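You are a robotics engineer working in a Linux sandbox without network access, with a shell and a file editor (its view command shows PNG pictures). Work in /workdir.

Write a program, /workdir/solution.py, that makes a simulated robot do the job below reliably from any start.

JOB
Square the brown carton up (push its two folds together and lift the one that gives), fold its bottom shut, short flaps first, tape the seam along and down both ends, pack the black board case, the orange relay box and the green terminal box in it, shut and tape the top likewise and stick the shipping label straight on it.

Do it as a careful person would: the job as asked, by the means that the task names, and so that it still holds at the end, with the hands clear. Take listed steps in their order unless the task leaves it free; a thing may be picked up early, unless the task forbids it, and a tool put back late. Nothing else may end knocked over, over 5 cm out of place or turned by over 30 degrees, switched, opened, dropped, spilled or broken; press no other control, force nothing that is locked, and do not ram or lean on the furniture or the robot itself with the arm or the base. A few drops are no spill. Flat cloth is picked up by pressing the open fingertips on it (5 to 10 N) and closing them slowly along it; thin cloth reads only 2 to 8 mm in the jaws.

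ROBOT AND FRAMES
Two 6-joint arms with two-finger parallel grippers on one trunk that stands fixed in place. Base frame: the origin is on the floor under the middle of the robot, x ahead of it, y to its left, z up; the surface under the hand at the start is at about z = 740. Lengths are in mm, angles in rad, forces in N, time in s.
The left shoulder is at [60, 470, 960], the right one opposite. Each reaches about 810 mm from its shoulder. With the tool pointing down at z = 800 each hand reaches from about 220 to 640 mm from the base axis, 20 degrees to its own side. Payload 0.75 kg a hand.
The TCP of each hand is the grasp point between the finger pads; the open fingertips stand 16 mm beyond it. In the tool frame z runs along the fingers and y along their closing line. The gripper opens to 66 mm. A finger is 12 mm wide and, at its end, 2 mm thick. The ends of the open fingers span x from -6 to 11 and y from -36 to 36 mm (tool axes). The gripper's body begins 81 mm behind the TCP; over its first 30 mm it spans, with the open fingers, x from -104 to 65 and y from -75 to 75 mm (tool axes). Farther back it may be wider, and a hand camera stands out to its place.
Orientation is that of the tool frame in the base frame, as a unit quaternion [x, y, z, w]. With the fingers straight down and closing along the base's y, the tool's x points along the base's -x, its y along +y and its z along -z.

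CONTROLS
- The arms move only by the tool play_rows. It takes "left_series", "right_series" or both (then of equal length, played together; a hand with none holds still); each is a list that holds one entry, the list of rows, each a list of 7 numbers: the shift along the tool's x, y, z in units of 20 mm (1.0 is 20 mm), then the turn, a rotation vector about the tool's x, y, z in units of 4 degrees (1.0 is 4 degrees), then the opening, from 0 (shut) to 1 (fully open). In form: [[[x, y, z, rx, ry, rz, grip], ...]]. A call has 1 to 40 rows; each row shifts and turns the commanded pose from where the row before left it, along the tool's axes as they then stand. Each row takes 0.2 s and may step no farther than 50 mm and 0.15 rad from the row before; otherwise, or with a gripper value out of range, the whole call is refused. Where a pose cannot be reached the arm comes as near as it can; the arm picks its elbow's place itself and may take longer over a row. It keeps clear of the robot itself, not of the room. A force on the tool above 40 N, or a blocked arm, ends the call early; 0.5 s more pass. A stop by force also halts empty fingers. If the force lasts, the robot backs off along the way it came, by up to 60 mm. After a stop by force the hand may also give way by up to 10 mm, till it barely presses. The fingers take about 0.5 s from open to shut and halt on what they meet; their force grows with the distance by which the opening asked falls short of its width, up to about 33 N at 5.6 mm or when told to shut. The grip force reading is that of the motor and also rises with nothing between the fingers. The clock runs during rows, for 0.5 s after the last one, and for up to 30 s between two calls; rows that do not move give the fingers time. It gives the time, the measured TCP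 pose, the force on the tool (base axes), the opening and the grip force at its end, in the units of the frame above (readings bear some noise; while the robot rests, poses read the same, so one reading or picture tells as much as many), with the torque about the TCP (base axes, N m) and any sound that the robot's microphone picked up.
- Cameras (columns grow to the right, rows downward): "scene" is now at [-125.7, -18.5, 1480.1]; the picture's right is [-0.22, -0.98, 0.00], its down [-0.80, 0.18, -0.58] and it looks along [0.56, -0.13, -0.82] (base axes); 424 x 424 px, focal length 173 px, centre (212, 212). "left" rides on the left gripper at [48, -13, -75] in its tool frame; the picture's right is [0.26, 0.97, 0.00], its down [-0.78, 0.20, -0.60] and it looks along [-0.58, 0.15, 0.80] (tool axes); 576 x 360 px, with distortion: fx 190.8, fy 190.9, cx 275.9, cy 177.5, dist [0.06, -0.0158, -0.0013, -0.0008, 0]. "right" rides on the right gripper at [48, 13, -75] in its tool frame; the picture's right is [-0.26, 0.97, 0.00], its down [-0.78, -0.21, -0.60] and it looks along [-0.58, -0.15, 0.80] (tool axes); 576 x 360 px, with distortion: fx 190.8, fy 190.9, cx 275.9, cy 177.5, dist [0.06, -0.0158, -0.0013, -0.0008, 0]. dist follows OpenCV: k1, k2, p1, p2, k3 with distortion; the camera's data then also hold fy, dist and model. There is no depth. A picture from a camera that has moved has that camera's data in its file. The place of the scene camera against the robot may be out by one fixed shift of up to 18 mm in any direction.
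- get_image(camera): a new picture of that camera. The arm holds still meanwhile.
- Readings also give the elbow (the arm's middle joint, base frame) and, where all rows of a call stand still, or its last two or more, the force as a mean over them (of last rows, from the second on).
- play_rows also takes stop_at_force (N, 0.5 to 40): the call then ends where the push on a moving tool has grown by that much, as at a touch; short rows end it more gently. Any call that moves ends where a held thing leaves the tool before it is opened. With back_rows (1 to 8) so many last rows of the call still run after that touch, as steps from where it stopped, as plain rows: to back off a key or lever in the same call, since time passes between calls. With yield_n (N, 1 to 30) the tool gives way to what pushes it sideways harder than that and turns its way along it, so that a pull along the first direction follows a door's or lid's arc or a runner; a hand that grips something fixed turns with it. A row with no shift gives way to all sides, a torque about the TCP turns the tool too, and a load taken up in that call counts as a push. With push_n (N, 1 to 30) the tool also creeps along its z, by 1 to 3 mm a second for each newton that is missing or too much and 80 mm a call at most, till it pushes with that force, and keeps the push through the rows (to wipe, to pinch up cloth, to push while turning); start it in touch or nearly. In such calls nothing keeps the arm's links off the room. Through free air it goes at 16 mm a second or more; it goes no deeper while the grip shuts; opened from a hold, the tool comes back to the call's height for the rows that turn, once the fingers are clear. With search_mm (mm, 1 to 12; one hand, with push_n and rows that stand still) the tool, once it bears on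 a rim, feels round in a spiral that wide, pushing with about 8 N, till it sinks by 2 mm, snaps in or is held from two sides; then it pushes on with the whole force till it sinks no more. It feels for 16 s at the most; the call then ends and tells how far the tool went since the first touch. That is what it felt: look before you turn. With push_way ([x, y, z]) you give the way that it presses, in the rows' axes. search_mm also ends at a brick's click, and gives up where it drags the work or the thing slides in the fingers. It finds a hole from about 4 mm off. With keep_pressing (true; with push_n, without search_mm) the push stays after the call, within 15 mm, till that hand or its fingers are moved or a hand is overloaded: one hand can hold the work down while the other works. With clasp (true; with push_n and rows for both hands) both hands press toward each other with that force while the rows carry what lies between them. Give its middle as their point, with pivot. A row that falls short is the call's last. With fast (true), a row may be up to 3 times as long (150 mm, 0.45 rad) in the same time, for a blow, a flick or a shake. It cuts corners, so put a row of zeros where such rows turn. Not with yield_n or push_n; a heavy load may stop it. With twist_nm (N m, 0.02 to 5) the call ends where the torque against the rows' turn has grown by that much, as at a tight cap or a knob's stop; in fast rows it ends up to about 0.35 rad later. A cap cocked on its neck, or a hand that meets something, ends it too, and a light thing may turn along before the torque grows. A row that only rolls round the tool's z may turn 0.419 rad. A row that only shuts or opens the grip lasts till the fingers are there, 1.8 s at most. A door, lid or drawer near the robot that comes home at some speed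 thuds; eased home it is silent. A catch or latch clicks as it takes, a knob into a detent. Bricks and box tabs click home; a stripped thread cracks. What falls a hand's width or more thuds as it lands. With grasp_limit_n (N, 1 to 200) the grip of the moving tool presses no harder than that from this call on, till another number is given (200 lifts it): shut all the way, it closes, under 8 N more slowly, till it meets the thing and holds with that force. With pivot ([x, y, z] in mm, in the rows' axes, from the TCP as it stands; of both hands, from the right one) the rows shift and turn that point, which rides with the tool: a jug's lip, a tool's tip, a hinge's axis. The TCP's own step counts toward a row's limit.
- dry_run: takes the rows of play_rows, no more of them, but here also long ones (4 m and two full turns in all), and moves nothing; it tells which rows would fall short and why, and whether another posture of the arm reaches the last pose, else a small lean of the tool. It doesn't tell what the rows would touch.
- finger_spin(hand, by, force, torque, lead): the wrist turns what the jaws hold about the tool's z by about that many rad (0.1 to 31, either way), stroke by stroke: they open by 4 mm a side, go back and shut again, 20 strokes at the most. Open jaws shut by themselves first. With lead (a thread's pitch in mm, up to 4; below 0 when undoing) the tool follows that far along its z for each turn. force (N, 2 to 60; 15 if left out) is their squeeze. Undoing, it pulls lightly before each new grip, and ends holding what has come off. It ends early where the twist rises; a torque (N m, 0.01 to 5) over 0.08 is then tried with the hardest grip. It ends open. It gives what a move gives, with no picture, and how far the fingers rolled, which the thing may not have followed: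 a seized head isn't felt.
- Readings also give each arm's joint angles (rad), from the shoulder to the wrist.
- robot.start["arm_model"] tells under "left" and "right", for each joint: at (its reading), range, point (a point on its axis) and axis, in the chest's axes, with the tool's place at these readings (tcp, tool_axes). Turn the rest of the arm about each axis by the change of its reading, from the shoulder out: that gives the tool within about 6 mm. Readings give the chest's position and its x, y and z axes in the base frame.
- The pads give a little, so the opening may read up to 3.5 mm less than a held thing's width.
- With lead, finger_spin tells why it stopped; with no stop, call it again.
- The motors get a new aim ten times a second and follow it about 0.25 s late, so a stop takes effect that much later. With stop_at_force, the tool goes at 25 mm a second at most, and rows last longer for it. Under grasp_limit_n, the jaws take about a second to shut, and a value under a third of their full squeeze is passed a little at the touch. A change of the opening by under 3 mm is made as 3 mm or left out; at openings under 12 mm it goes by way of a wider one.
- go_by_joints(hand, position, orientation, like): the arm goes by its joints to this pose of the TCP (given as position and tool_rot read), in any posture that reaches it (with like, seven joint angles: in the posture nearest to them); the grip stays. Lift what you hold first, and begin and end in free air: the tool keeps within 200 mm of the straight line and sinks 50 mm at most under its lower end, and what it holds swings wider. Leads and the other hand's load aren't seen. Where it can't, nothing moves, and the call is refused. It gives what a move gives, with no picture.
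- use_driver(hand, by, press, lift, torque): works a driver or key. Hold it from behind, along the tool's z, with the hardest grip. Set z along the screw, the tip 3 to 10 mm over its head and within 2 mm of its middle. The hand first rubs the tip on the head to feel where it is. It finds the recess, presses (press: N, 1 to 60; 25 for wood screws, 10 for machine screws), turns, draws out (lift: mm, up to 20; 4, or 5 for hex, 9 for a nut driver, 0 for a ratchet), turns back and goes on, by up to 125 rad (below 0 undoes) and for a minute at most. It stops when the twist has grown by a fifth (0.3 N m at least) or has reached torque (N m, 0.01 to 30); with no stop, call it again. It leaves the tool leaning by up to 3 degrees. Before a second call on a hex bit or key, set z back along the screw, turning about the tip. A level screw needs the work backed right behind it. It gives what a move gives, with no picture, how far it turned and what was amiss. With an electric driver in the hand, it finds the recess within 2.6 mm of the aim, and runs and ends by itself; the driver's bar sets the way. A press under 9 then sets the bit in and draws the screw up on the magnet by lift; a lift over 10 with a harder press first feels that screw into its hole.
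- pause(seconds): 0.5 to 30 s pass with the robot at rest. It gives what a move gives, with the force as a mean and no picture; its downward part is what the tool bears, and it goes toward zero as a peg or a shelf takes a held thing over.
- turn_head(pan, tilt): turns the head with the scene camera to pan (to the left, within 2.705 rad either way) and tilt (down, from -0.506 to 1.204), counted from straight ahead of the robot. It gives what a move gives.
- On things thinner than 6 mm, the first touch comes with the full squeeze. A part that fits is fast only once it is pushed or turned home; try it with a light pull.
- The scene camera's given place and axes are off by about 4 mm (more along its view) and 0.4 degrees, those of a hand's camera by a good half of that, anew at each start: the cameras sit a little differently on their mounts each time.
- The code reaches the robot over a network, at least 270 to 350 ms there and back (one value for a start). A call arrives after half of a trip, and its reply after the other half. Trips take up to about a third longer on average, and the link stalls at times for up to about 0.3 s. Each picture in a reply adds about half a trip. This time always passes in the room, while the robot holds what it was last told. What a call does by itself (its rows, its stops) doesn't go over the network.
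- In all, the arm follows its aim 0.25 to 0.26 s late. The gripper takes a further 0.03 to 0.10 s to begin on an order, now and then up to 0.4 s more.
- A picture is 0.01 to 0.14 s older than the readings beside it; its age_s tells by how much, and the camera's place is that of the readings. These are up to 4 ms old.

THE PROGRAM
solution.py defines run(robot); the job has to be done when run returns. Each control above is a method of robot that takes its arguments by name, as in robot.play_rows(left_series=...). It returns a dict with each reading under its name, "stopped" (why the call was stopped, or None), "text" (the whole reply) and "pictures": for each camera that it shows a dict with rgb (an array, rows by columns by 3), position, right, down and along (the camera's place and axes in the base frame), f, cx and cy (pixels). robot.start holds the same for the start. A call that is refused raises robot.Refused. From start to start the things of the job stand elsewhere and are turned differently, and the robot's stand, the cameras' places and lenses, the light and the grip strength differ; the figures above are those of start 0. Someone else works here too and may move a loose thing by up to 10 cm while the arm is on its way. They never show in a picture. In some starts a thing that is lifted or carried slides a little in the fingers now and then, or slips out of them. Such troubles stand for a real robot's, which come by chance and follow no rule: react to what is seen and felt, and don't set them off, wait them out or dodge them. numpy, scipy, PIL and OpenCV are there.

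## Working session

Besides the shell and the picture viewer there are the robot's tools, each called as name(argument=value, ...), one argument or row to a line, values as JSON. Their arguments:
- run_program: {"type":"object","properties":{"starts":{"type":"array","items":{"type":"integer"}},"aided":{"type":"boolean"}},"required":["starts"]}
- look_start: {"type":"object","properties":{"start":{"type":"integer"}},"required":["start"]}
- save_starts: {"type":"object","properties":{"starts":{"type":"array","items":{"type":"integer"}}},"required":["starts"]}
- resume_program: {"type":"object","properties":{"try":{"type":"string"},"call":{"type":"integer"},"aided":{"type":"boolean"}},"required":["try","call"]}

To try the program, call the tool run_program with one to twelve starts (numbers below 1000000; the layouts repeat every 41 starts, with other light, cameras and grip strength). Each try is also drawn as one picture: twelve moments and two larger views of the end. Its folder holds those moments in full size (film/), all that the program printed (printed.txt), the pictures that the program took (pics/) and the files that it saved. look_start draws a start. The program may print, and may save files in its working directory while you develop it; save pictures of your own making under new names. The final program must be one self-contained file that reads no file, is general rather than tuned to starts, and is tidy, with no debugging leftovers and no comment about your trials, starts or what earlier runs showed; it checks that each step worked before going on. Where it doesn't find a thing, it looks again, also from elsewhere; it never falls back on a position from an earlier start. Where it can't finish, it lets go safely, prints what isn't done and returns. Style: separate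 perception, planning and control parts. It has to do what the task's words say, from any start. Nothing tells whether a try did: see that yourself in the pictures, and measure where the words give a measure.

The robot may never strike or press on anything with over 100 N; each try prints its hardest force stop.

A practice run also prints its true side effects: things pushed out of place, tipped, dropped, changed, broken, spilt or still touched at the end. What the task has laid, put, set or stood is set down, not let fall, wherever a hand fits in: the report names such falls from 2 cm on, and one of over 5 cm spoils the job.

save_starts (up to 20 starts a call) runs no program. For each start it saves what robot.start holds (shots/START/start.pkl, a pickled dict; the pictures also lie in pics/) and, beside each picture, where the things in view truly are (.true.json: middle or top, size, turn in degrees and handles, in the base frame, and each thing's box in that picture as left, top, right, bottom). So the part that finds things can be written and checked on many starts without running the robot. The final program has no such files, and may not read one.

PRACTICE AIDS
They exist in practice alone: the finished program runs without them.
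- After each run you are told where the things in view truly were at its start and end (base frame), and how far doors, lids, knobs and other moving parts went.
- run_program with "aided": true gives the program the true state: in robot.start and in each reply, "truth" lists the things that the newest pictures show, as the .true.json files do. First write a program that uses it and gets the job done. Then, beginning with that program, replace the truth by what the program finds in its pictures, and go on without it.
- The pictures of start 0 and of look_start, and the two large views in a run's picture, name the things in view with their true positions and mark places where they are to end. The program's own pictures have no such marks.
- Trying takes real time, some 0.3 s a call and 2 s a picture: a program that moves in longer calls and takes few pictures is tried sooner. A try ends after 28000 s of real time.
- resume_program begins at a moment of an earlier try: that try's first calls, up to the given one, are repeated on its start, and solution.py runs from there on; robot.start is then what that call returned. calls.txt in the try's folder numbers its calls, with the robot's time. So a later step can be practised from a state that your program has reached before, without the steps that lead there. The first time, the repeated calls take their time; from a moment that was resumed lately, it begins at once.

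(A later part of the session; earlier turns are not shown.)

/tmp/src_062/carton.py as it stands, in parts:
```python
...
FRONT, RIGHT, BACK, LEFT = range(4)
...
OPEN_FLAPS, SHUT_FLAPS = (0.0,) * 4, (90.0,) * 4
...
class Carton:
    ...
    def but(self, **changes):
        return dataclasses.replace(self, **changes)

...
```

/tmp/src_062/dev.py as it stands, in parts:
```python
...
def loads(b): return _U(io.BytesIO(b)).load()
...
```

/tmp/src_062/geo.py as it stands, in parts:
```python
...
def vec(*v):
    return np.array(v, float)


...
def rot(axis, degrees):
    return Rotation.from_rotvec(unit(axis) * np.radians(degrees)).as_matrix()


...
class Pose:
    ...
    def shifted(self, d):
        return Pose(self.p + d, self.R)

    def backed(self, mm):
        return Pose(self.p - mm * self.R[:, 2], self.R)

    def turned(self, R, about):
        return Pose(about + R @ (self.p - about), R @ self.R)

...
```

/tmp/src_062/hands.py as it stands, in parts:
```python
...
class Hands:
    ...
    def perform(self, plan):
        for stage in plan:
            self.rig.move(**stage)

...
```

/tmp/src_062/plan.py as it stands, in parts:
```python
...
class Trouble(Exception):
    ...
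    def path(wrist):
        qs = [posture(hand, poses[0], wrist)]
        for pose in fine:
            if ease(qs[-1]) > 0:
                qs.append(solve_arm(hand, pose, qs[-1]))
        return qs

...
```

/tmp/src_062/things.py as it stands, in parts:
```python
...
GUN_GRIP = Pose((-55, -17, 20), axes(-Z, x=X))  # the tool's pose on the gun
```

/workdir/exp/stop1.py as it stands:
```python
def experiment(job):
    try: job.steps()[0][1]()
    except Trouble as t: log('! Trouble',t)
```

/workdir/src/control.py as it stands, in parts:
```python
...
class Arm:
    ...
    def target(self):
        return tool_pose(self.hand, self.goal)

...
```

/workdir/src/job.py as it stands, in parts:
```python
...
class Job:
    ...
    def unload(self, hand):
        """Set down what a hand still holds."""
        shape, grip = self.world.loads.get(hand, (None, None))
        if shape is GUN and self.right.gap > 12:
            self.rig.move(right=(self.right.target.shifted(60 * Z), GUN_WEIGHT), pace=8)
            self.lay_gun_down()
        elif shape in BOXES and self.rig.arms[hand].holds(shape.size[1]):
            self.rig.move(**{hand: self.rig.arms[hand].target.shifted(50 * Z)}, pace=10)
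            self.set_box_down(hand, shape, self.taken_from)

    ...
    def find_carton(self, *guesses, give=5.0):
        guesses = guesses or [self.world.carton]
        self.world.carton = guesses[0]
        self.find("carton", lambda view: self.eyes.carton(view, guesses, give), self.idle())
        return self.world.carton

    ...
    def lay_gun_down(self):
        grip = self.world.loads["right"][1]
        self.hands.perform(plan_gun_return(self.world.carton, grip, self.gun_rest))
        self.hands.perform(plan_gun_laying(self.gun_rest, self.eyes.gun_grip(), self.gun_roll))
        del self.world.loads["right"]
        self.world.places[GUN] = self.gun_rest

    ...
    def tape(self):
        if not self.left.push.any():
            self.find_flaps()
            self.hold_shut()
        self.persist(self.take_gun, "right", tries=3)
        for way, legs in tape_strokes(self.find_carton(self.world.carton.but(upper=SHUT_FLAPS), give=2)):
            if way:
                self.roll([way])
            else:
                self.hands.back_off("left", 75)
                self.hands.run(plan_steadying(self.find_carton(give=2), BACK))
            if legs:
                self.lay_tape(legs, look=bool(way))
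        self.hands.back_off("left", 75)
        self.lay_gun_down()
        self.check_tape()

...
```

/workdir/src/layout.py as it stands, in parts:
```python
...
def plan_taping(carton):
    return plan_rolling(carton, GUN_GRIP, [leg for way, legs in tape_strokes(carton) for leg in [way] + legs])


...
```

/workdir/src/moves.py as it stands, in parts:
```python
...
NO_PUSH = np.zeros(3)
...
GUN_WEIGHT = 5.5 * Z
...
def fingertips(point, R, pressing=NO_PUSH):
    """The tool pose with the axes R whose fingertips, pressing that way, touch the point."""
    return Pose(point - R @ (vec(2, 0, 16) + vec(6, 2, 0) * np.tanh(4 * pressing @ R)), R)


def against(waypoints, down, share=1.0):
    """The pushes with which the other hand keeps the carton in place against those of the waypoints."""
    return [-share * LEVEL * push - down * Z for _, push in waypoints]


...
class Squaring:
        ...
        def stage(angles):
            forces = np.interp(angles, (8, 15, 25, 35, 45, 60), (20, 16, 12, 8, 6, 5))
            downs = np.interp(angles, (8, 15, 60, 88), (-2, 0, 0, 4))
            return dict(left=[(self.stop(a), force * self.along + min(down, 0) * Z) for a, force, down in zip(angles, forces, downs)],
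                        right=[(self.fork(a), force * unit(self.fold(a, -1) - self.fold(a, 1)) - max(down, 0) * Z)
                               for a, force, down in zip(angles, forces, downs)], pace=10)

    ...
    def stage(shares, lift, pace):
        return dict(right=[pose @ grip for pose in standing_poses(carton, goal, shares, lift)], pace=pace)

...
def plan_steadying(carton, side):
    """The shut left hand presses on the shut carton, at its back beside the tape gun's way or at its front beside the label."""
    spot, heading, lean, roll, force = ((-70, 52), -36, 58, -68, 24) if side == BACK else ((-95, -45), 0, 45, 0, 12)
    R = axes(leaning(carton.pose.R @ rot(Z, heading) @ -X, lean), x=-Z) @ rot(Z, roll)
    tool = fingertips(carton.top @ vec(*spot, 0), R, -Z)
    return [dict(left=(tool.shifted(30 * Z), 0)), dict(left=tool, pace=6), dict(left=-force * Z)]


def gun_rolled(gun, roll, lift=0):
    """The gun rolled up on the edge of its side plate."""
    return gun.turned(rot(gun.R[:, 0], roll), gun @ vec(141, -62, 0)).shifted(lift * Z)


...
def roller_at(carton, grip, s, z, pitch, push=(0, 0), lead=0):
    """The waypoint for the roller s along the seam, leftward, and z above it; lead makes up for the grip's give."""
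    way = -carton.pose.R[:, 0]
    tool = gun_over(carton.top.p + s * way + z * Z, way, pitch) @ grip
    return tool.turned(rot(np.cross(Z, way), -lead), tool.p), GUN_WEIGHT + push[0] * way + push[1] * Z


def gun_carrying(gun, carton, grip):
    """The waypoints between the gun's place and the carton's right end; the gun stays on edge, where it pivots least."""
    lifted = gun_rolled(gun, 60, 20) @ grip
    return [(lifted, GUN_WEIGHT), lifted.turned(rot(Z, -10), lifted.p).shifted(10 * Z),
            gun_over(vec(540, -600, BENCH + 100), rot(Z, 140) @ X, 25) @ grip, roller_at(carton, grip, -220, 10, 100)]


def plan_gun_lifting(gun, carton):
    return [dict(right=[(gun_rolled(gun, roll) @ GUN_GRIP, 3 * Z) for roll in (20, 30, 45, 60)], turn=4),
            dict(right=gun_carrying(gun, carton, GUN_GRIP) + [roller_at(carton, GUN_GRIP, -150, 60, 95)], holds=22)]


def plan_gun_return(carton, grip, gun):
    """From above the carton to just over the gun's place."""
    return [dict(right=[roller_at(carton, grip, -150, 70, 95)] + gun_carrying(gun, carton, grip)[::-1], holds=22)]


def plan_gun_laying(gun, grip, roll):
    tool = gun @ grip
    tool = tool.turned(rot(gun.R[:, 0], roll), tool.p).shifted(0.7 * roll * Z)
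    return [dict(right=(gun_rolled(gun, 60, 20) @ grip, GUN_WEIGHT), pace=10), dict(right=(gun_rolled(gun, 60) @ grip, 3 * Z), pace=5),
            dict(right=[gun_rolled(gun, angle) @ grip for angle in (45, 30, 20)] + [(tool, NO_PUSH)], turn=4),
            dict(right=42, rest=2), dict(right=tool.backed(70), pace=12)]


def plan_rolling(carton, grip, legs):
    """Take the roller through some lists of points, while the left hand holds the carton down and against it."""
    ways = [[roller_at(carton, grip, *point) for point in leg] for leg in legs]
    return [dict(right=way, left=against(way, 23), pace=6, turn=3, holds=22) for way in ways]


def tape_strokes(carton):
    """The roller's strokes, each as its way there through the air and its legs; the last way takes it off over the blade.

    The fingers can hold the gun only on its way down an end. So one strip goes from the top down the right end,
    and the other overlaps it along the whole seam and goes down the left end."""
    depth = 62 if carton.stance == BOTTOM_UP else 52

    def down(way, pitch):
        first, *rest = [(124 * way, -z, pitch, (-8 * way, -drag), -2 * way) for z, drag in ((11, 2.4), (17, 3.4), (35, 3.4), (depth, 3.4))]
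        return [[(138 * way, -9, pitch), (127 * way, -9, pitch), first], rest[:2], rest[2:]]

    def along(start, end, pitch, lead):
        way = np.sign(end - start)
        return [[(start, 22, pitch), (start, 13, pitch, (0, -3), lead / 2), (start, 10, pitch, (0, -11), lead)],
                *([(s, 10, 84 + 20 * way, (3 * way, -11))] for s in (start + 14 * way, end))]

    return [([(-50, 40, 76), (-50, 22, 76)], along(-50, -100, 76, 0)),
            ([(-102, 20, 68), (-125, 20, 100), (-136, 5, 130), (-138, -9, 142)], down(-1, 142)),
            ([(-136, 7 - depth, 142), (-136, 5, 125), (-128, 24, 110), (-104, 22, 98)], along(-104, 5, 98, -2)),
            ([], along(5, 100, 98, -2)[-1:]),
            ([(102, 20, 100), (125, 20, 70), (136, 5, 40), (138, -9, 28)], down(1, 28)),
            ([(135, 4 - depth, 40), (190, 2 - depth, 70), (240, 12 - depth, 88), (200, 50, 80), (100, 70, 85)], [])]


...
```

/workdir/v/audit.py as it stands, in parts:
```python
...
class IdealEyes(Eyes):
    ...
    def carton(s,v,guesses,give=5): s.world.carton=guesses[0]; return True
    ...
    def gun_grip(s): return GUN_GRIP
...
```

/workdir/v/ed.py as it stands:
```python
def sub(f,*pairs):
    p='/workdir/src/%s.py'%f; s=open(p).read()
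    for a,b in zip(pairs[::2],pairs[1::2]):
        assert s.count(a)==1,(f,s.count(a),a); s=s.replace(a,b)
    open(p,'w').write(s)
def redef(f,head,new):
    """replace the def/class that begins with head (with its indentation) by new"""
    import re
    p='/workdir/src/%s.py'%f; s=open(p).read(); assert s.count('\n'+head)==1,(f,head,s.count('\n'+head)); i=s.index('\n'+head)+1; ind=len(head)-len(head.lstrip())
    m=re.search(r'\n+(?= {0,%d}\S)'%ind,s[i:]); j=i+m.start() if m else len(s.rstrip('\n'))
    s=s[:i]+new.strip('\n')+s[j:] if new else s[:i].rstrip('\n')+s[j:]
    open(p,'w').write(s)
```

```bash
cd /workdir && cat src/dev.py; cat v/gunlog.py; cat v/ed.py; cat v/aud; sed -n 1,80p v/audit.py 2>/dev/null | head -100; ls v exp
```

```text
# ---------------------------------------------------------------- dev only
import pickle, glob, os, io, time, traceback, builtins
np.set_printoptions(precision=1,suppress=True,linewidth=200)
SHAPES={s.name:s for s in THINGS+(LABEL,)}
TRUE_NAME={GUN:'blue tape gun'}
class _P(pickle.Pickler):
    def persistent_id(s,o):
        if isinstance(o,Shape): return ('shape',o.name)
        if isinstance(o,type) and o.__name__ in ('Pose','Carton','Arm','BenchMap','Layout','World'): return ('class',o.__name__)
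class _U(pickle.Unpickler):
    def persistent_load(s,k): return SHAPES[k[1]] if k[0]=='shape' else globals()[k[1]]
def dumps(o): f=io.BytesIO(); _P(f,4).dump(o); return f.getvalue()
def loads(b): return _U(io.BytesIO(b)).load()
def snapshot(job,full=True):
    rest={k:v for k,v in job.__dict__.items() if k not in ('rig','eyes','hands','world','left','right') and not callable(v) and (full or k!='layout')}
    return dumps(({h:a.__dict__ for h,a in job.rig.arms.items()},job.rig.mounts,job.world,rest))
def restore(job,b):
    arms,job.rig.mounts,world,rest=loads(b)
    for h in HANDS: job.rig.arms[h].__dict__.update(arms[h])
    job.world.__dict__.update(world.__dict__); job.__dict__.update(rest)
    if job.layout: job.layout.world=job.world
def run_dir(run):
    ds=glob.glob('/workdir/runs/*'); num=lambda d:int(os.path.basename(d).split('_')[0])
    if '_' in run and not run.startswith('_'): a,b=run.split('_'); return [d for d in ds if num(d)==int(a) and d.endswith('_start'+b.replace('start',''))][0]
    if run.startswith('_'): ds=[d for d in ds if d.endswith('_start'+run[1:])]
    elif run!='last': ds=[d for d in ds if num(d)==int(run)]
    return max(ds,key=num)
def records(run,upto=10**9):
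    """all records of a run, with those of the runs it was resumed from"""
    f=open(run_dir(run)+'/calls.pkl','rb')
    try:
        while 1:
            r=pickle.load(f)
            if r[0]=='parent': yield from records(r[2],min(upto,r[1]))
            elif r[1]>upto: return
            else: yield r
    except (EOFError,pickle.UnpicklingError): pass
LOG=None
SNAP=lambda n,job:False
def log(*a): builtins.print(*a,file=LOG,flush=True)
I_=lambda v:'('+' '.join('%.0f'%x for x in v)+')'
class Tap:
    def __init__(s,robot,start,old={},n=0):
        s.robot,s.start,s.old,s.n=robot,start,old,n; s.Refused=robot.Refused if robot else RuntimeError
        s.out=open('calls.pkl','wb') if robot else open(os.devnull,'wb'); s.warned=False; s.reply=None
    def put(s,*r): pickle.dump(r,s.out); s.out.flush()
    def snap(s,cams=('scene','left','right')):
        if s.robot is None or s.n+1 in s.old: return
        for c in cams: r=s.robot.get_image(camera=c); s.n+=1; s.put('call',s.n,'get_image',dict(camera=c,auto=True),r)
        log('!#%d auto pictures'%s.n)
    def __getattr__(s,name):
        def f(**kw):
            s.reply=None
            while s.n+1 in s.old and s.old[s.n+1][1].get('auto'): s.n+=1; s.put('call',s.n,*s.old[s.n])
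            s.live=s.n+1 not in s.old
            if s.n+1 in s.old:
                n0,k0,r=s.old.pop(s.n+1) if s.robot else s.old[s.n+1]
                if n0!=name or k0.get('camera')!=kw.get('camera'): raise SystemExit('replay: call %d is %s, was %s'%(s.n+1,name,n0))
                for k in kw:
                    if not s.warned and k.endswith('series') and (k not in k0 or np.shape(kw[k])!=np.shape(k0[k]) or np.abs(np.array(kw[k])-k0[k]).max()>.02): log('! replay differs from call',s.n+1); s.warned=True
                kw=k0
            elif s.robot is None: raise SystemExit('end of record')
            else: r=getattr(s.robot,name)(**kw)
            s.n+=1; s.put('call',s.n,name,kw,r); s.reply=r
            return r
        return f
def true_carton(T,seen):
    A=[];B=[]
    for n,v in (('front bottom flap',-X),('front top flap',X),('back bottom flap',X),('back top flap',-X),('left wall',-Y),('back wall',-Y)):
        n='brown carton '+n
        if n in seen: A.append(v); B.append(T[n]['axis'])
    if 'brown carton' not in seen or len(A)<2 or np.linalg.matrix_rank(A)<2: return None
    R=Rotation.align_vectors(B,A)[0].as_matrix(); th=T['brown carton left wall']['now']; F=Pose(vec(*T['brown carton']['centre'])+1.6*R[:,2],R)
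    return F,Pose(F@vec(75*np.cos(np.radians(th)),0,75*np.sin(np.radians(th))),R),th
def instrument(job,tap):
    rig,eyes,W=job.rig,job.eyes,job.world; T={}; said={}; S=dict(seen=set(),t=0)
    def state():
        o=''
        for n in sorted(S['seen']):
            t=T[n]
            if 'now' in t and n not in('brown carton back wall','brown carton right wall') and abs(t['now']-said.get(n,0))>(1.5 if 'wall' in n else 3): said[n]=t['now']; o+=' '+''.join(w[0] for w in n.split()[2:-1]).upper()+('w=%.0f' if 'wall' in n else '=%.0f')%t['now']
            if 'now' not in t and 'centre' in t and 'yaw' in t:
                v=np.r_[t['centre'],t['yaw'],t.get('tilt',0)]
                if np.abs(v-said.get(n,0)).max()>2.5 and not (n=='blue tape gun' and 'right' in W.loads): o+=' |%s %s y%d t%s'%(n.split()[-1 if n[:2] in('br','sh','la') or 'gun' in n else 0],I_(t['centre']),t['yaw'],t.get('tilt')); said[n]=v
        return o
    call0=rig.call
    def call(name,**kw):
        targets={h:a.target for h,a in rig.arms.items()}
        try: return call0(name,**kw)
        finally:
            r=tap.reply
            if r:
                for t in r.get('truth') or []: T[t['name']]=t
                S['seen']={t['name'] for t in r.get('truth') or []}; S['t']=r.get('time_s',S['t'])
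                extra=[l for l in r['text'].split('\n') if not l.startswith(('time_s','left_','right_','chest','head','left joints','right joints','stops so far','stopped in'))] if name!='get_image' else []
                o='#%d'%tap.n+(' '+kw['camera'] if name=='get_image' else ' J' if name!='play_rows' else '')
                for h,a in rig.arms.items():
                    if h+'_series' in kw or kw.get('hand')==h:
                        m=a.pose; o+=' %s%s e%s%.0f'%(h[0].upper(),I_(m.p),I_(m.p-targets[h].p),m.gap(targets[h])[1])+(' F%s'%I_(r[h+'_wrist_force']) if a.push.any() or r['stopped'] else '')+(' g%.1f'%a.gap if a.gap>a.opening+.8 else '')
                log(('!' if extra or r['stopped'] else '')+o+state(),*[e[:160] for e in extra],(r['stopped'] or '')[:70])
                if name=='play_rows' and (r['stopped'] or len(next(iter(kw.values()))[0])<40 and any(h+'_series' in kw and a.pose.gap(targets[h])[0]>20 for h,a in rig.arms.items())) or SNAP(tap.n,job): tap.snap()
    rig.call=call
    def told(name,args,r):
        if name in('carton','flat_carton','calibrate'):
            c=W.carton; o='' if c is None else '%s %s a%.0f %s'%({LYING:'ly',BOTTOM_UP:'bu',UPRIGHT:'up'}[c.stance],I_(c.place),c.angle,I_(c.upper)); t=true_carton(T,S['seen'])
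            if t and c: F,B,th=t; o+=' err%s a%.0f'%(I_(np.r_[(c.pose.p-B.p),wrap(c.place[2]-place_of(B)[2])]),th)
            if name=='calibrate': o+=' '+' '.join(I_(10*np.degrees(a.zero)) for a in rig.arms.values())+I_(rig.mounts['scene'].p)
            return o
        if name in('thing','closely'):
            sh=[a for a in args if isinstance(a,Shape)][0]; p=W.places.get(sh); n=TRUE_NAME.get(sh,sh.name); o=sh.name.split()[0]
            if p: o+=I_(place_of(p))
            if p and n in S['seen']: d=place_of(p)-vec(*T[n]['centre'][:2],T[n]['yaw']+90*(sh is FEEDER)); d[2]=wrap(d[2],sh.period); o+=' err'+I_(d)
            return o
        if name=='gun_grip': d=r.inv()@GUN_GRIP; return I_(d.p)+I_(np.degrees(rotvec(d.R)))
        if name=='bench': return 'near %.0f left %.0f leaflet %s'%(W.map.near,W.map.left,I_(W.map.leaflet[0].p))
        return ' '.join(a for a in args if isinstance(a,str))
    scores=[]
    def scored(name):
        g=globals()[name]; g=getattr(g,'plain',g)
        def w(*a,**k): r=g(*a,**k); scores.append('%s%.2f'%(name[0],r[1])); return r
        w.plain=g; globals()[name]=w
    for name in ('search','fit_carton','fit_thing','fit_gun_grip'): scored(name)
    def watch(name):
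        g=getattr(eyes,name)
        def w(*a,**k):
            n0=tap.n; before=snapshot(job,False); t0=time.process_time(); scores.clear(); r=g(*a,**k)
            tap.put('eye',tap.n,name,n0,dumps(([x.camera if isinstance(x,View) else None if name=='calibrate' else x for x in a],k)),before,snapshot(job,False),bool(a) and isinstance(a[0],View))
            log('*%d %s'%(tap.n,name),told(name,a,r),'' if r is True or r is None or isinstance(r,Pose) else 'NO' if r is False or r is np.False_ else '' if r is np.True_ else np.round(r,2) if np.ndim(r)==0 and not isinstance(r,Carton) else '',*scores,'%.0fs'%(time.process_time()-t0) if time.process_time()-t0>2 else ''); return r
        setattr(eyes,name,w)
    for name in vars(Eyes):
        if name not in('seeing','views') and not name.startswith('_'): watch(name)
    def say(*a): log('!',*a)
    globals()['print']=say; job.T,job.S=(lambda:T),(lambda:S)
    return S
def dev_run(robot,run=None,step=0,call=None,stop=None,tap=None):
    """run from the beginning of a step of an earlier try, replaying up to call"""
    global LOG
    LOG=open('log.txt','w') if robot else None
    state=None
    if run:
        old={}
        for r in records(run,call if call is not None else 10**9):
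            if r[0]=='start': start=r[2]
            if r[0]=='step' and r[2]==step: n,state=r[1],r[3]; old={}; 
            if r[0]=='call' and state and (call is not None or robot is None): old[r[1]]=r[2:]
        tap=Tap(robot,start,old,n); tap.put('parent',n,run)
    else: tap=Tap(robot,robot.start); tap.put('start',0,robot.start)
    job=Job(tap); S=instrument(job,tap)
    if state: restore(job,state)
    steps=job.steps()
    def marked(i,what,f):
        first=[True]
        def w():
            if first: first.pop(); tap.put('step',tap.n,i,snapshot(job))
            log('@%d %s (#%d, %.0f s, cpu %.0f)'%(i,what,tap.n,S['t'],time.process_time()))
            if i==stop: raise SystemExit
            try: f()
            except Trouble:
                log('! at',' < '.join('%s:%d'%(x.name,x.lineno) for x in traceback.extract_tb(__import__('sys').exc_info()[2])[::-1] if x.name not in('w','call'))[:170]); raise
            if i==1: log('* layout',*(I_(getattr(job.layout,k)) for k in('flat','work','pack')))
        return what,w
    job.steps=lambda:[marked(i,*s) for i,s in enumerate(steps)][step:]
    try: globals().get('experiment',Job.run)(job)
    except SystemExit as e: log('! exit',e)
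    except Exception: log('!',traceback.format_exc()); raise
    log('@end (#%d, %.0f s, cpu %.0f)'%(tap.n,S['t'],time.process_time()))
    return job
exec(open('/workdir/v/lib.py').read())
run,a,b=sys.argv[1],int(sys.argv[2]),int(sys.argv[3])
zero=None; T={}; C=None
for r in records(run):
    if r[0]=='eye' and r[2] in('calibrate','carton'): zero=loads(r[6])[0]['right']['zero']
    if r[0]=='call':
        N={t['name']:t for t in r[4].get('truth') or []}; T.update(N)
        t=true_carton(T,set(N))
        if t and abs(t[1].R[2,1])>.9: C=t[1]
    if r[0]=='call' and a<=r[1]<=b and r[2]!='get_image':
        if 'blue tape gun' not in N: continue
        t=T['blue tape gun']; tool=tool_pose('right',np.delete(np.array(r[4]['right_joint angles']),2)+zero)
        G0=tool@GUN_GRIP.inv(); h=G0.R.T@(vec(*t['handles'][0])-t['centre']); w=np.cross(unit(h),unit(vec(-93.7,-16.4,0))); w=-unit(w)*np.arcsin(np.linalg.norm(w))
        G=Pose(t['centre'],G0.R@from_rotvec(w)); ro=G@vec(141,-50,0); ax=C.R[:,0]*np.sign(-C.R[1,0]); ay=np.cross(Z,ax); d=ro-C.p
        print(r[1],'roller s %.0f y %.0f z %.0f'%(-d@ax,d@ay,d[2]-49.6),'pitch %.0f'%(90+np.degrees(np.arctan2(-G.R[:,0]@ax,-G.R[2,0]))),'skew',I_(np.degrees([G.R[:,2]@ax,G.R[2,2]])),'w',I_(np.degrees(w)[1:]),'gap',r[4]['right_finger_gap'],r[4].get('heard',''))
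def sub(f,*pairs):
    p='/workdir/src/%s.py'%f; s=open(p).read()
    for a,b in zip(pairs[::2],pairs[1::2]):
        assert s.count(a)==1,(f,s.count(a),a); s=s.replace(a,b)
    open(p,'w').write(s)
def redef(f,head,new):
    """replace the def/class that begins with head (with its indentation) by new"""
    import re
    p='/workdir/src/%s.py'%f; s=open(p).read(); assert s.count('\n'+head)==1,(f,head,s.count('\n'+head)); i=s.index('\n'+head)+1; ind=len(head)-len(head.lstrip())
    m=re.search(r'\n+(?= {0,%d}\S)'%ind,s[i:]); j=i+m.start() if m else len(s.rstrip('\n'))
    s=s[:i]+new.strip('\n')+s[j:] if new else s[:i].rstrip('\n')+s[j:]
    open(p,'w').write(s)
#!/bin/bash
cd /workdir; n=$#; h=$(( (n+1)/2 ))
(timeout 560 python3 v/audit.py ${@:1:$h} > /tmp/a1.txt 2>&1 & [ $n -gt 1 ] && timeout 560 python3 v/audit.py ${@:$((h+1))} > /tmp/a2.txt 2>&1; wait)
cat /tmp/a1.txt /tmp/a2.txt | sed -E 's/ [bog]:L\(3[2-6][05] -[35][05] (155|-25)\)//g; s/G\([^)]*\)(s|[0-9]+)/G\1/g; s/ (Gs )?G12//g; s/ Gs \|/ |/' | cut -c1-260
import sys; sys.path.insert(0,'/workdir/v')
import lib; from lib import *
import traceback
NAMES={'label feeder':FEEDER,'blue tape gun':GUN,**{b.name:b for b in BOXES}}
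_Rig=Rig
class IdealRig(Rig):
    def __init__(s,robot): _Rig.__init__(s,robot); s.rows=0; s.worst={}; s.step=''
    def note(s,k,v):
        k=(s.step,k); s.worst[k]=min(s.worst.get(k,1e9),v)
    def play(s,paths,rest=0):
        for h,path in paths.items():
            a=s.arms[h]; s.rows+=(len(path)+rest+5)/len(paths); o=s.arms['left' if h=='right' else 'right']
            for q,op,push in path[::-3]:
                s.note('ease '+h,ease(q)*100)
                skin=np.vstack([hand_points(max(op,a.gap))]+[points_on([i]) for i in s.world.load(h,Pose())])
                for shape,pose in s.world.places.items():
                    if tool_pose(h,q).gap(pose)[0]<500 and shape is not s.target: s.note(shape.name.split()[0]+' '+h,clearances(h,q,skin,placed(pose,shape.hull)).min()+5)
                if s.world.map: s.note('leaflet '+h,clearances(h,q,skin,[s.world.map.leaflet]).min()+5)
                s.note('stand '+h,clearances(h,q,skin,FURNITURE[1:]).min())
                if abs(push).max()>3: s.note('q3 '+h,np.degrees(q[2])-45)
            a.goal=a.q_read=q=path[-1][0]; a.opening=path[-1][1]; a.push=path[-1][2]
            if a.opening>0 or not getattr(a,'held',0): a.gap=a.opening; a.held=0
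    def move(s,holds=None,**k):
        if holds: a=s.arms['right' if k.get('right') is not None else 'left']; a.held=a.gap=holds
        _Rig.move(s,holds=holds,**k)
    def jump(s,h,q): a=s.arms[h]; a.goal=a.q_read=q; a.exact=True; s.rows+=10
    def look(s,c): s.rows+=3
class IdealEyes(Eyes):
    def views(s,*a): return []
    def flat_carton(s,v): s.world.carton=Carton(s.flat); return True
    def calibrate(s,v): pass
    def bench(s):
        S=s.S; hid=s.world.blocks()
        for h in HANDS: hid+=arm_blocks(h,np.delete(np.array(S[h+'_joint angles']),2),66)
        s.world.map=BenchMap(View(S['pictures']['scene'],hidden=hid),points_on(s.world.blocks(Carton)))
    def carton(s,v,guesses,give=5): s.world.carton=guesses[0]; return True
    def thing(s,v,shape):
        if shape not in s.world.places: s.world.places[shape]=s.true[shape]
        return True
    def closely(s,shape,h): s.rig.target=shape; return True
    def gun_grip(s): return GUN_GRIP
    def share(s,*a): return 1
LAY=pickle.load(open('/workdir/v/layouts.pkl','rb'))
Rig,Eyes=IdealRig,IdealEyes
def layout_of(n):
    flat,P=LAY[n][:2]; return None,{sh:resting(*P[sh.name]) for sh in NAMES.values()},flat
def plot(job,cloud=None):
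    W=job.world; im=np.full((600,1300,3),255,np.uint8); px=lambda p:np.c_[400-p[:,1],780-p[:,0]].astype(np.int32)
    def poly(b,c):
        for pose,half in b: cv2.polylines(im,[cv2.convexHull(px(pose@(CORNERS*half)))],True,c,1)
    if job.layout:
        for p in job.layout.taken if cloud is None else cloud:
            if p[2]<830: cv2.circle(im,tuple(map(int,px(p[None])[0])),2,(255,0,0) if p[2]<785 else (255,190,190),-1)
    poly(W.blocks(),(0,0,0)); poly([W.map.leaflet],(0,0,255)); cv2.polylines(im,[px(vec(W.map.near,W.map.left,0)+np.array([(600,0,0),(0,0,0),(0,-1400,0.)]))],False,(0,160,0),2)
    return cv2.resize(im,None,fx=.5,fy=.5,interpolation=cv2.INTER_AREA)
def audit(n,verbose=False,skip_cal=True):
    S=start(n); T,true,flat=layout_of(n)
    for shape in NAMES.values():
        if shape not in true: print(n,'missing',shape.name); true[shape]=resting(600,300,0) if shape is not GUN else resting(470,-600,0)
    lib.Rig,lib.Eyes=IdealRig,IdealEyes; lib.print=lambda *a:None
    job=Job(types.SimpleNamespace(start=S)); rig=job.rig; rig.world=job.world; rig.target=None; e=job.eyes; e.S,e.T,e.true,e.flat=S,T,true,flat
    ev=[]; t0=time.time()
    def spy(o,name,f):
        g=getattr(o,name)
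        def w(*a,**k): r=g(*a,**k); ev.append(f(r,*a)); return r
        setattr(o,name,w)
    I=lambda v:'(%s)'%' '.join('%.0f'%x for x in v)
    spy(job,'set_box_down',lambda r,h,b,g:'%s:%s%s'%(b.name[0],h[0].upper(),I(place_of(g))))
    spy(job,'grasp_gun',lambda r,p:'G'+I(place_of(job.world.places[GUN]))+(str(job.gun_roll) if len(r)==6 else 's'))
    spy(job.hands,'park',lambda *a:setattr(rig,'target',None) or '')
    for name,step in job.steps():
        rig.step=name.split()[0]+name[-3:]; t1=time.time()
        try:
            if skip_cal and name.startswith('find the carton'): job.hands.park(*HANDS); e.flat_carton(None)
            else:
                if 'label' in name: rig.target=FEEDER
                step()
        except Trouble as tr:
            ev.append('FAIL %s: %s'%(name,tr))
            if verbose: traceback.print_exc()
exp:
cal.py
e1.py
e10.py
e11.py
e12.py
e13.py
e14.py
e15.py
e16.py
e17.py
e18.py
e19.py
e2.py
e20.py
e21.py
e22.py
e23.py
e24.py
e25.py
e26.py
e27.py
e28.py
e29.py
e3.py
e30.py
e31.py
e32.py
e33.py
e34.py
e4.py
e5.py
e6.py
e7.py
e8.py
e9.py
gun.py
lab.py
p1.py
pack.py
sq.py
stop1.py
turn.py

v:
a.png
a1.py
a2.py
a3.py
a4.py
a5.py
a6.py
aud
audit.py
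b.png
c2.py
c3.py
c4.py
c5.py
cal_016_start17.pkl
cal_016_start34.pkl
calls.py
cam.py
d1.py
d2.py
d3.py
dry.py
ed.py
fit0.py
fit1.py
gunlog.py
kin_fit.py
lay.py
lay2.py
layouts.pkl
lib.py
mklay.py
mont.py
parts17.pkl
parts34.pkl
q1.py
q2.py
q3.py
q4.py
q5.py
show.py
t10.py
t11.py
t12.py
t13.py
t14.py
t15.py
t4.py
t5.py
t6.py
t7.py
t8.py
t9.py
tapeview.py
top.py
track.py
track2.py
track3.py
truth.py
zoom.py
```

```bash
cd /workdir && cat > /tmp/e.py <<'EOF'
import sys; sys.path.insert(0,'/workdir/v')
from ed import *
sub('moves','((-70, 52), -36, 58, -68, 24) if side == BACK else ((-95, -45), 0, 45, 0, 12)','((-75, 58), -40, 60, 21) if side == BACK else ((-95, -45), 0, 45, 12)',
 'spot, heading, lean, roll, force =','spot, heading, lean, force =',' x=-Z) @ rot(Z, roll)\n    tool = fingertips(carton.top',' x=-Z)\n    tool = fingertips(carton.top',
 'against(way, 23), pace=6','against(way, 21), pace=6')
redef('moves','def gun_rolled','''
def gun_raised(gun, roll, pitch=0, yaw=0):
    """The gun rolled up on the edge of its side plate, then raised and swung about its nose."""
    return gun.turned(rot(Z, yaw) @ rot(gun.R[:, 1], pitch) @ rot(gun.R[:, 0], roll), gun @ vec(141, -62, 0))
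''')
redef('moves','def gun_carrying','')
redef('moves','def plan_gun_lifting','''
def plan_gun_lifting(gun, carton):
    """The gun would pivot in the fingers by its weight; so its nose stays on the bench till it stands on edge and hangs steeply."""
    raising = [gun_raised(gun, *angles) @ GUN_GRIP for angles in ((20,), (45,), (60,), (68, 12, -20), (78, 28, -40))]
    carrying = [roller_at(carton, GUN_GRIP, *point) for point in ((-220, 10, 100), (-150, 60, 95))]
    return [dict(right=[(tool, 3 * Z) for tool in raising], turn=4),
            dict(right=[(raising[-1].shifted(40 * Z), GUN_WEIGHT)] + carrying, holds=22)]
''')
redef('moves','def plan_gun_return','')
redef('moves','def plan_gun_laying','''
def plan_gun_laying(gun, carton, roll):
    """The way back from above the carton, to lay the gun down at its place."""
    raising, carrying = (stage["right"][::-1] for stage in plan_gun_lifting(gun, carton))
    tool = gun @ GUN_GRIP
    tool = tool.turned(rot(gun.R[:, 0], roll), tool.p).shifted(0.7 * roll * Z)
    return [dict(right=carrying, holds=22), dict(right=raising[0], pace=5), dict(right=raising[1:] + [(tool, NO_PUSH)], turn=4),
            dict(right=42, rest=2), dict(right=tool.backed(70), pace=12)]
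''')
redef('moves','def tape_strokes','''
def tape_strokes(carton):
    """The roller's strokes, each as its way there through the air and its legs; the last way takes it off over the blade.

    The fingers can hold the gun only on its way down an end. So one strip goes from the top down the right end,
    and the other overlaps it along the whole seam and goes down the left end."""
    def down(way, *points):
        z, pitch = points[0]
        first, *rest = [(124 * way, z, pitch, (-8 * way, -3.4), -2 * way) for z, pitch in points]
        return [[(138 * way, z + 2, pitch), (127 * way, z + 2, pitch), first], rest[:2], rest[2:]]

    def along(start, end, pitch, lead):
        way = np.sign(end - start)
        return [[(start, 22, pitch), (start, 13, pitch, (0, -3), lead / 2), (start, 10, pitch, (0, -11), lead)],
                *([(s, 10, 84 + 20 * way, (3 * way, -11))] for s in (start + 14 * way, end))]

    return [([(-50, 40, 76), (-50, 22, 76)], along(-50, -88, 76, 0)),
            ([(-92, 20, 68), (-125, 20, 100), (-136, 5, 130), (-138, -9, 142)], down(-1, (-11, 142), (-17, 142), (-32, 142), (-45, 142))),
            ([(-136, -40, 142), (-136, 5, 125), (-128, 24, 110), (-104, 22, 98)], along(-104, 5, 98, -2)),
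            ([], along(5, 100, 98, -2)[-1:]),
            ([(102, 20, 100), (125, 20, 70), (136, 5, 40), (138, -13, 22)], down(1, (-15, 22), (-21, 22), (-32, 24), (-47, 27))),
            ([(135, -44, 40), (190, -48, 70), (240, -40, 88), (200, 50, 80), (100, 70, 85)], [])]
''')
sub('moves','def tape_strokes(carton):','def tape_strokes():')
sub('layout','tape_strokes(carton)','tape_strokes()')
sub('job','        for way, legs in tape_strokes(self.find_carton(self.world.carton.but(upper=SHUT_FLAPS), give=2)):\n','        self.find_carton(self.world.carton.but(upper=SHUT_FLAPS), give=2)\n        for way, legs in tape_strokes():\n',
'''        grip = self.world.loads["right"][1]
        self.hands.perform(plan_gun_return(self.world.carton, grip, self.gun_rest))
        self.hands.perform(plan_gun_laying(self.gun_rest, self.eyes.gun_grip(), self.gun_roll))
''','''        self.hands.perform(plan_gun_laying(self.gun_rest, self.world.carton, self.gun_roll))
''','self.right.target.shifted(60 * Z), GUN_WEIGHT','self.right.target.shifted(90 * Z), GUN_WEIGHT')
EOF
python3 /tmp/e.py && grep -n "gun_rolled\|gun_carrying\|plan_gun_return" src/*.py; sed -i 's/    def play(s,paths,rest=0):/    def play(s,paths,rest=0):\n        s.heard="rip"/' v/audit.py; ./mk 62_13 5 stop=6 exp=exp/stop1.py; v/aud 13 1 2 17
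```

```text
resume 062_start13 call 201
02:46:17 2559 lines
13 (464 -186 -88) 1259s cpu17 flat(405 -190 -68) work(395 -190 -65) pack(395 -255 -110) Dlr g:R(480 30 90) o:L(500 110 -30) |
1 (418 -218 -87) 1270s cpu16 flat(405 -190 -68) work(385 -180 -65) Dlr Gs g:L(480 10 180) o:R(400 50 -150) o:R(335 -35 155) |
2 (406 -92 -72) 1252s cpu15 flat(405 -130 -72) work(385 -170 -65) Dr Gs o:L(360 150 150) Ng:l(500 92 104) |
17 (426 -135 -90) 1237s cpu14 flat(405 -130 -72) work(385 -170 -65) Dlr Gs o:L(400 110 -60) |
```

resume_program(
  try="062_start13",
  call=201,
  aided=true,
)

```text
start 13: the program ran to its end; ended at 770 s after 114 calls; force stops 0; side effects: none; picture: runs/064_start13/film.png
truly, at the start (base frame, mm): brown carton middle [455.0, -192.0, 742.0], turned -88.0 degrees; black board case middle [354.0, 124.0, 753.0], turned 17.0 degrees; brown carton inside top [413.0, -193.0, 818.0], turned -88.0 degrees; orange relay box middle [362.0, -22.0, 757.0], turned -5.0 degrees; green terminal box middle [499.0, -11.0, 755.0], turned -92.0 degrees; shipping label middle [609.0, 25.0, 815.0], turned -79.0 degrees; brown carton back bottom flap middle [373.0, -344.0, 751.0], turned to 0.0 degrees (shut 90.0, open 0.0); brown carton back wall middle [460.0, -341.0, 751.0], turned to 178.0 degrees (shut 90.0, open 0.0); brown carton front bottom flap middle [369.0, -194.0, 742.0], turned to 0.0 degrees (shut 90.0, open 0.0); brown carton back top flap middle [546.0, -339.0, 751.0], turned to 0.0 degrees (shut 90.0, open 0.0); brown carton left bottom flap middle [372.0, -159.0, 748.0], turned to 0.0 degrees (shut 90.0, open 0.0); brown carton left wall middle [454.0, -156.0, 748.0], turned to 2.0 degrees (shut 90.0, open 0.0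); brown carton front top flap middle [541.0, -189.0, 742.0], turned to 0.0 degrees (shut 90.0, open 0.0); brown carton left top flap middle [536.0, -154.0, 748.0], turned to 0.0 degrees (shut 90.0, open 0.0); label feeder middle [634.0, 30.0, 777.0], turned -79.0 degrees; carton leaflet middle [822.0, -341.0, 873.0], turned -94.0 degrees
truly, at the end (base frame, mm): brown carton middle [311.0, -218.0, 864.0], turned -62.0 degrees; black board case middle [354.0, 124.0, 753.0], turned 17.0 degrees; brown carton inside top [379.0, -182.0, 906.0], turned -62.0 degrees; orange relay box middle [437.0, 71.0, 757.0], turned 30.0 degrees; green terminal box middle [501.0, 11.0, 755.0], turned -120.0 degrees; shipping label middle [609.0, 25.0, 815.0], turned -79.0 degrees; brown carton left wall middle [329.0, -86.0, 864.0], turned to 87.8 degrees (shut 90.0, open 0.0); brown carton right wall middle [433.0, -284.0, 864.0], turned to 87.8 degrees (shut 90.0, open 0.0); brown carton left bottom flap middle [346.0, -120.0, 908.0], turned to 90.0 degrees (shut 90.0, open 0.0); brown carton right bottom flap middle [416.0, -250.0, 908.0], turned to 90.0 degrees (shut 90.0, open 0.0); brown carton right top flap middle [432.0, -284.0, 782.0], turned to 0.0 degrees (shut 90.0, open 0.0); brown carton left top flap middle [329.0, -86.0, 782.0], turned to 0.0 degrees (shut 90.0, open 0.0); brown carton front bottom flap middle [345.0, -200.0, 912.0], turned to 90.1 degrees (shut 90.0, open 0.0); brown carton back bottom flap middle [416.0, -169.0, 912.0], turned to 90.3 degrees (shut 90.0, open 0.0); brown carton back wall middle [450.0, -152.0, 864.0], turned to 92.2 degrees (shut 90.0, open 0.0); brown carton front top flap middle [311.0, -218.0, 778.0], turned to -0.0 degrees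 (shut 90.0, open 0.0)
truly, parts that move: brown carton back bottom flap turns from 90 (shut) to 0 (open) degrees: 0 at the start, 0 to 90.3 on the way, 90.3 at the end; brown carton back wall turns from 90 (shut) to 0 (open) degrees: 178 at the start, 92.2 to 178 on the way, 92.2 at the end; brown carton front bottom flap turns from 90 (shut) to 0 (open) degrees: 0 at the start, 0 to 90.3 on the way, 90.1 at the end; brown carton back top flap turns from 90 (shut) to 0 (open) degrees: 0 at the start, -1 to 0 on the way, -0.7 at the end; brown carton left bottom flap turns from 90 (shut) to 0 (open) degrees: 0 at the start, 0 to 90 on the way, 90 at the end; brown carton left wall turns from 90 (shut) to 0 (open) degrees: 2 at the start, 2 to 87.8 on the way, 87.8 at the end; brown carton front top flap turns from 90 (shut) to 0 (open) degrees: 0 at the start, -0.8 to 0.2 on the way, -0 at the end; brown carton left top flap turns from 90 (shut) to 0 (open) degrees: 0 at the start, 0 to 0 on the way, 0 at the end
```

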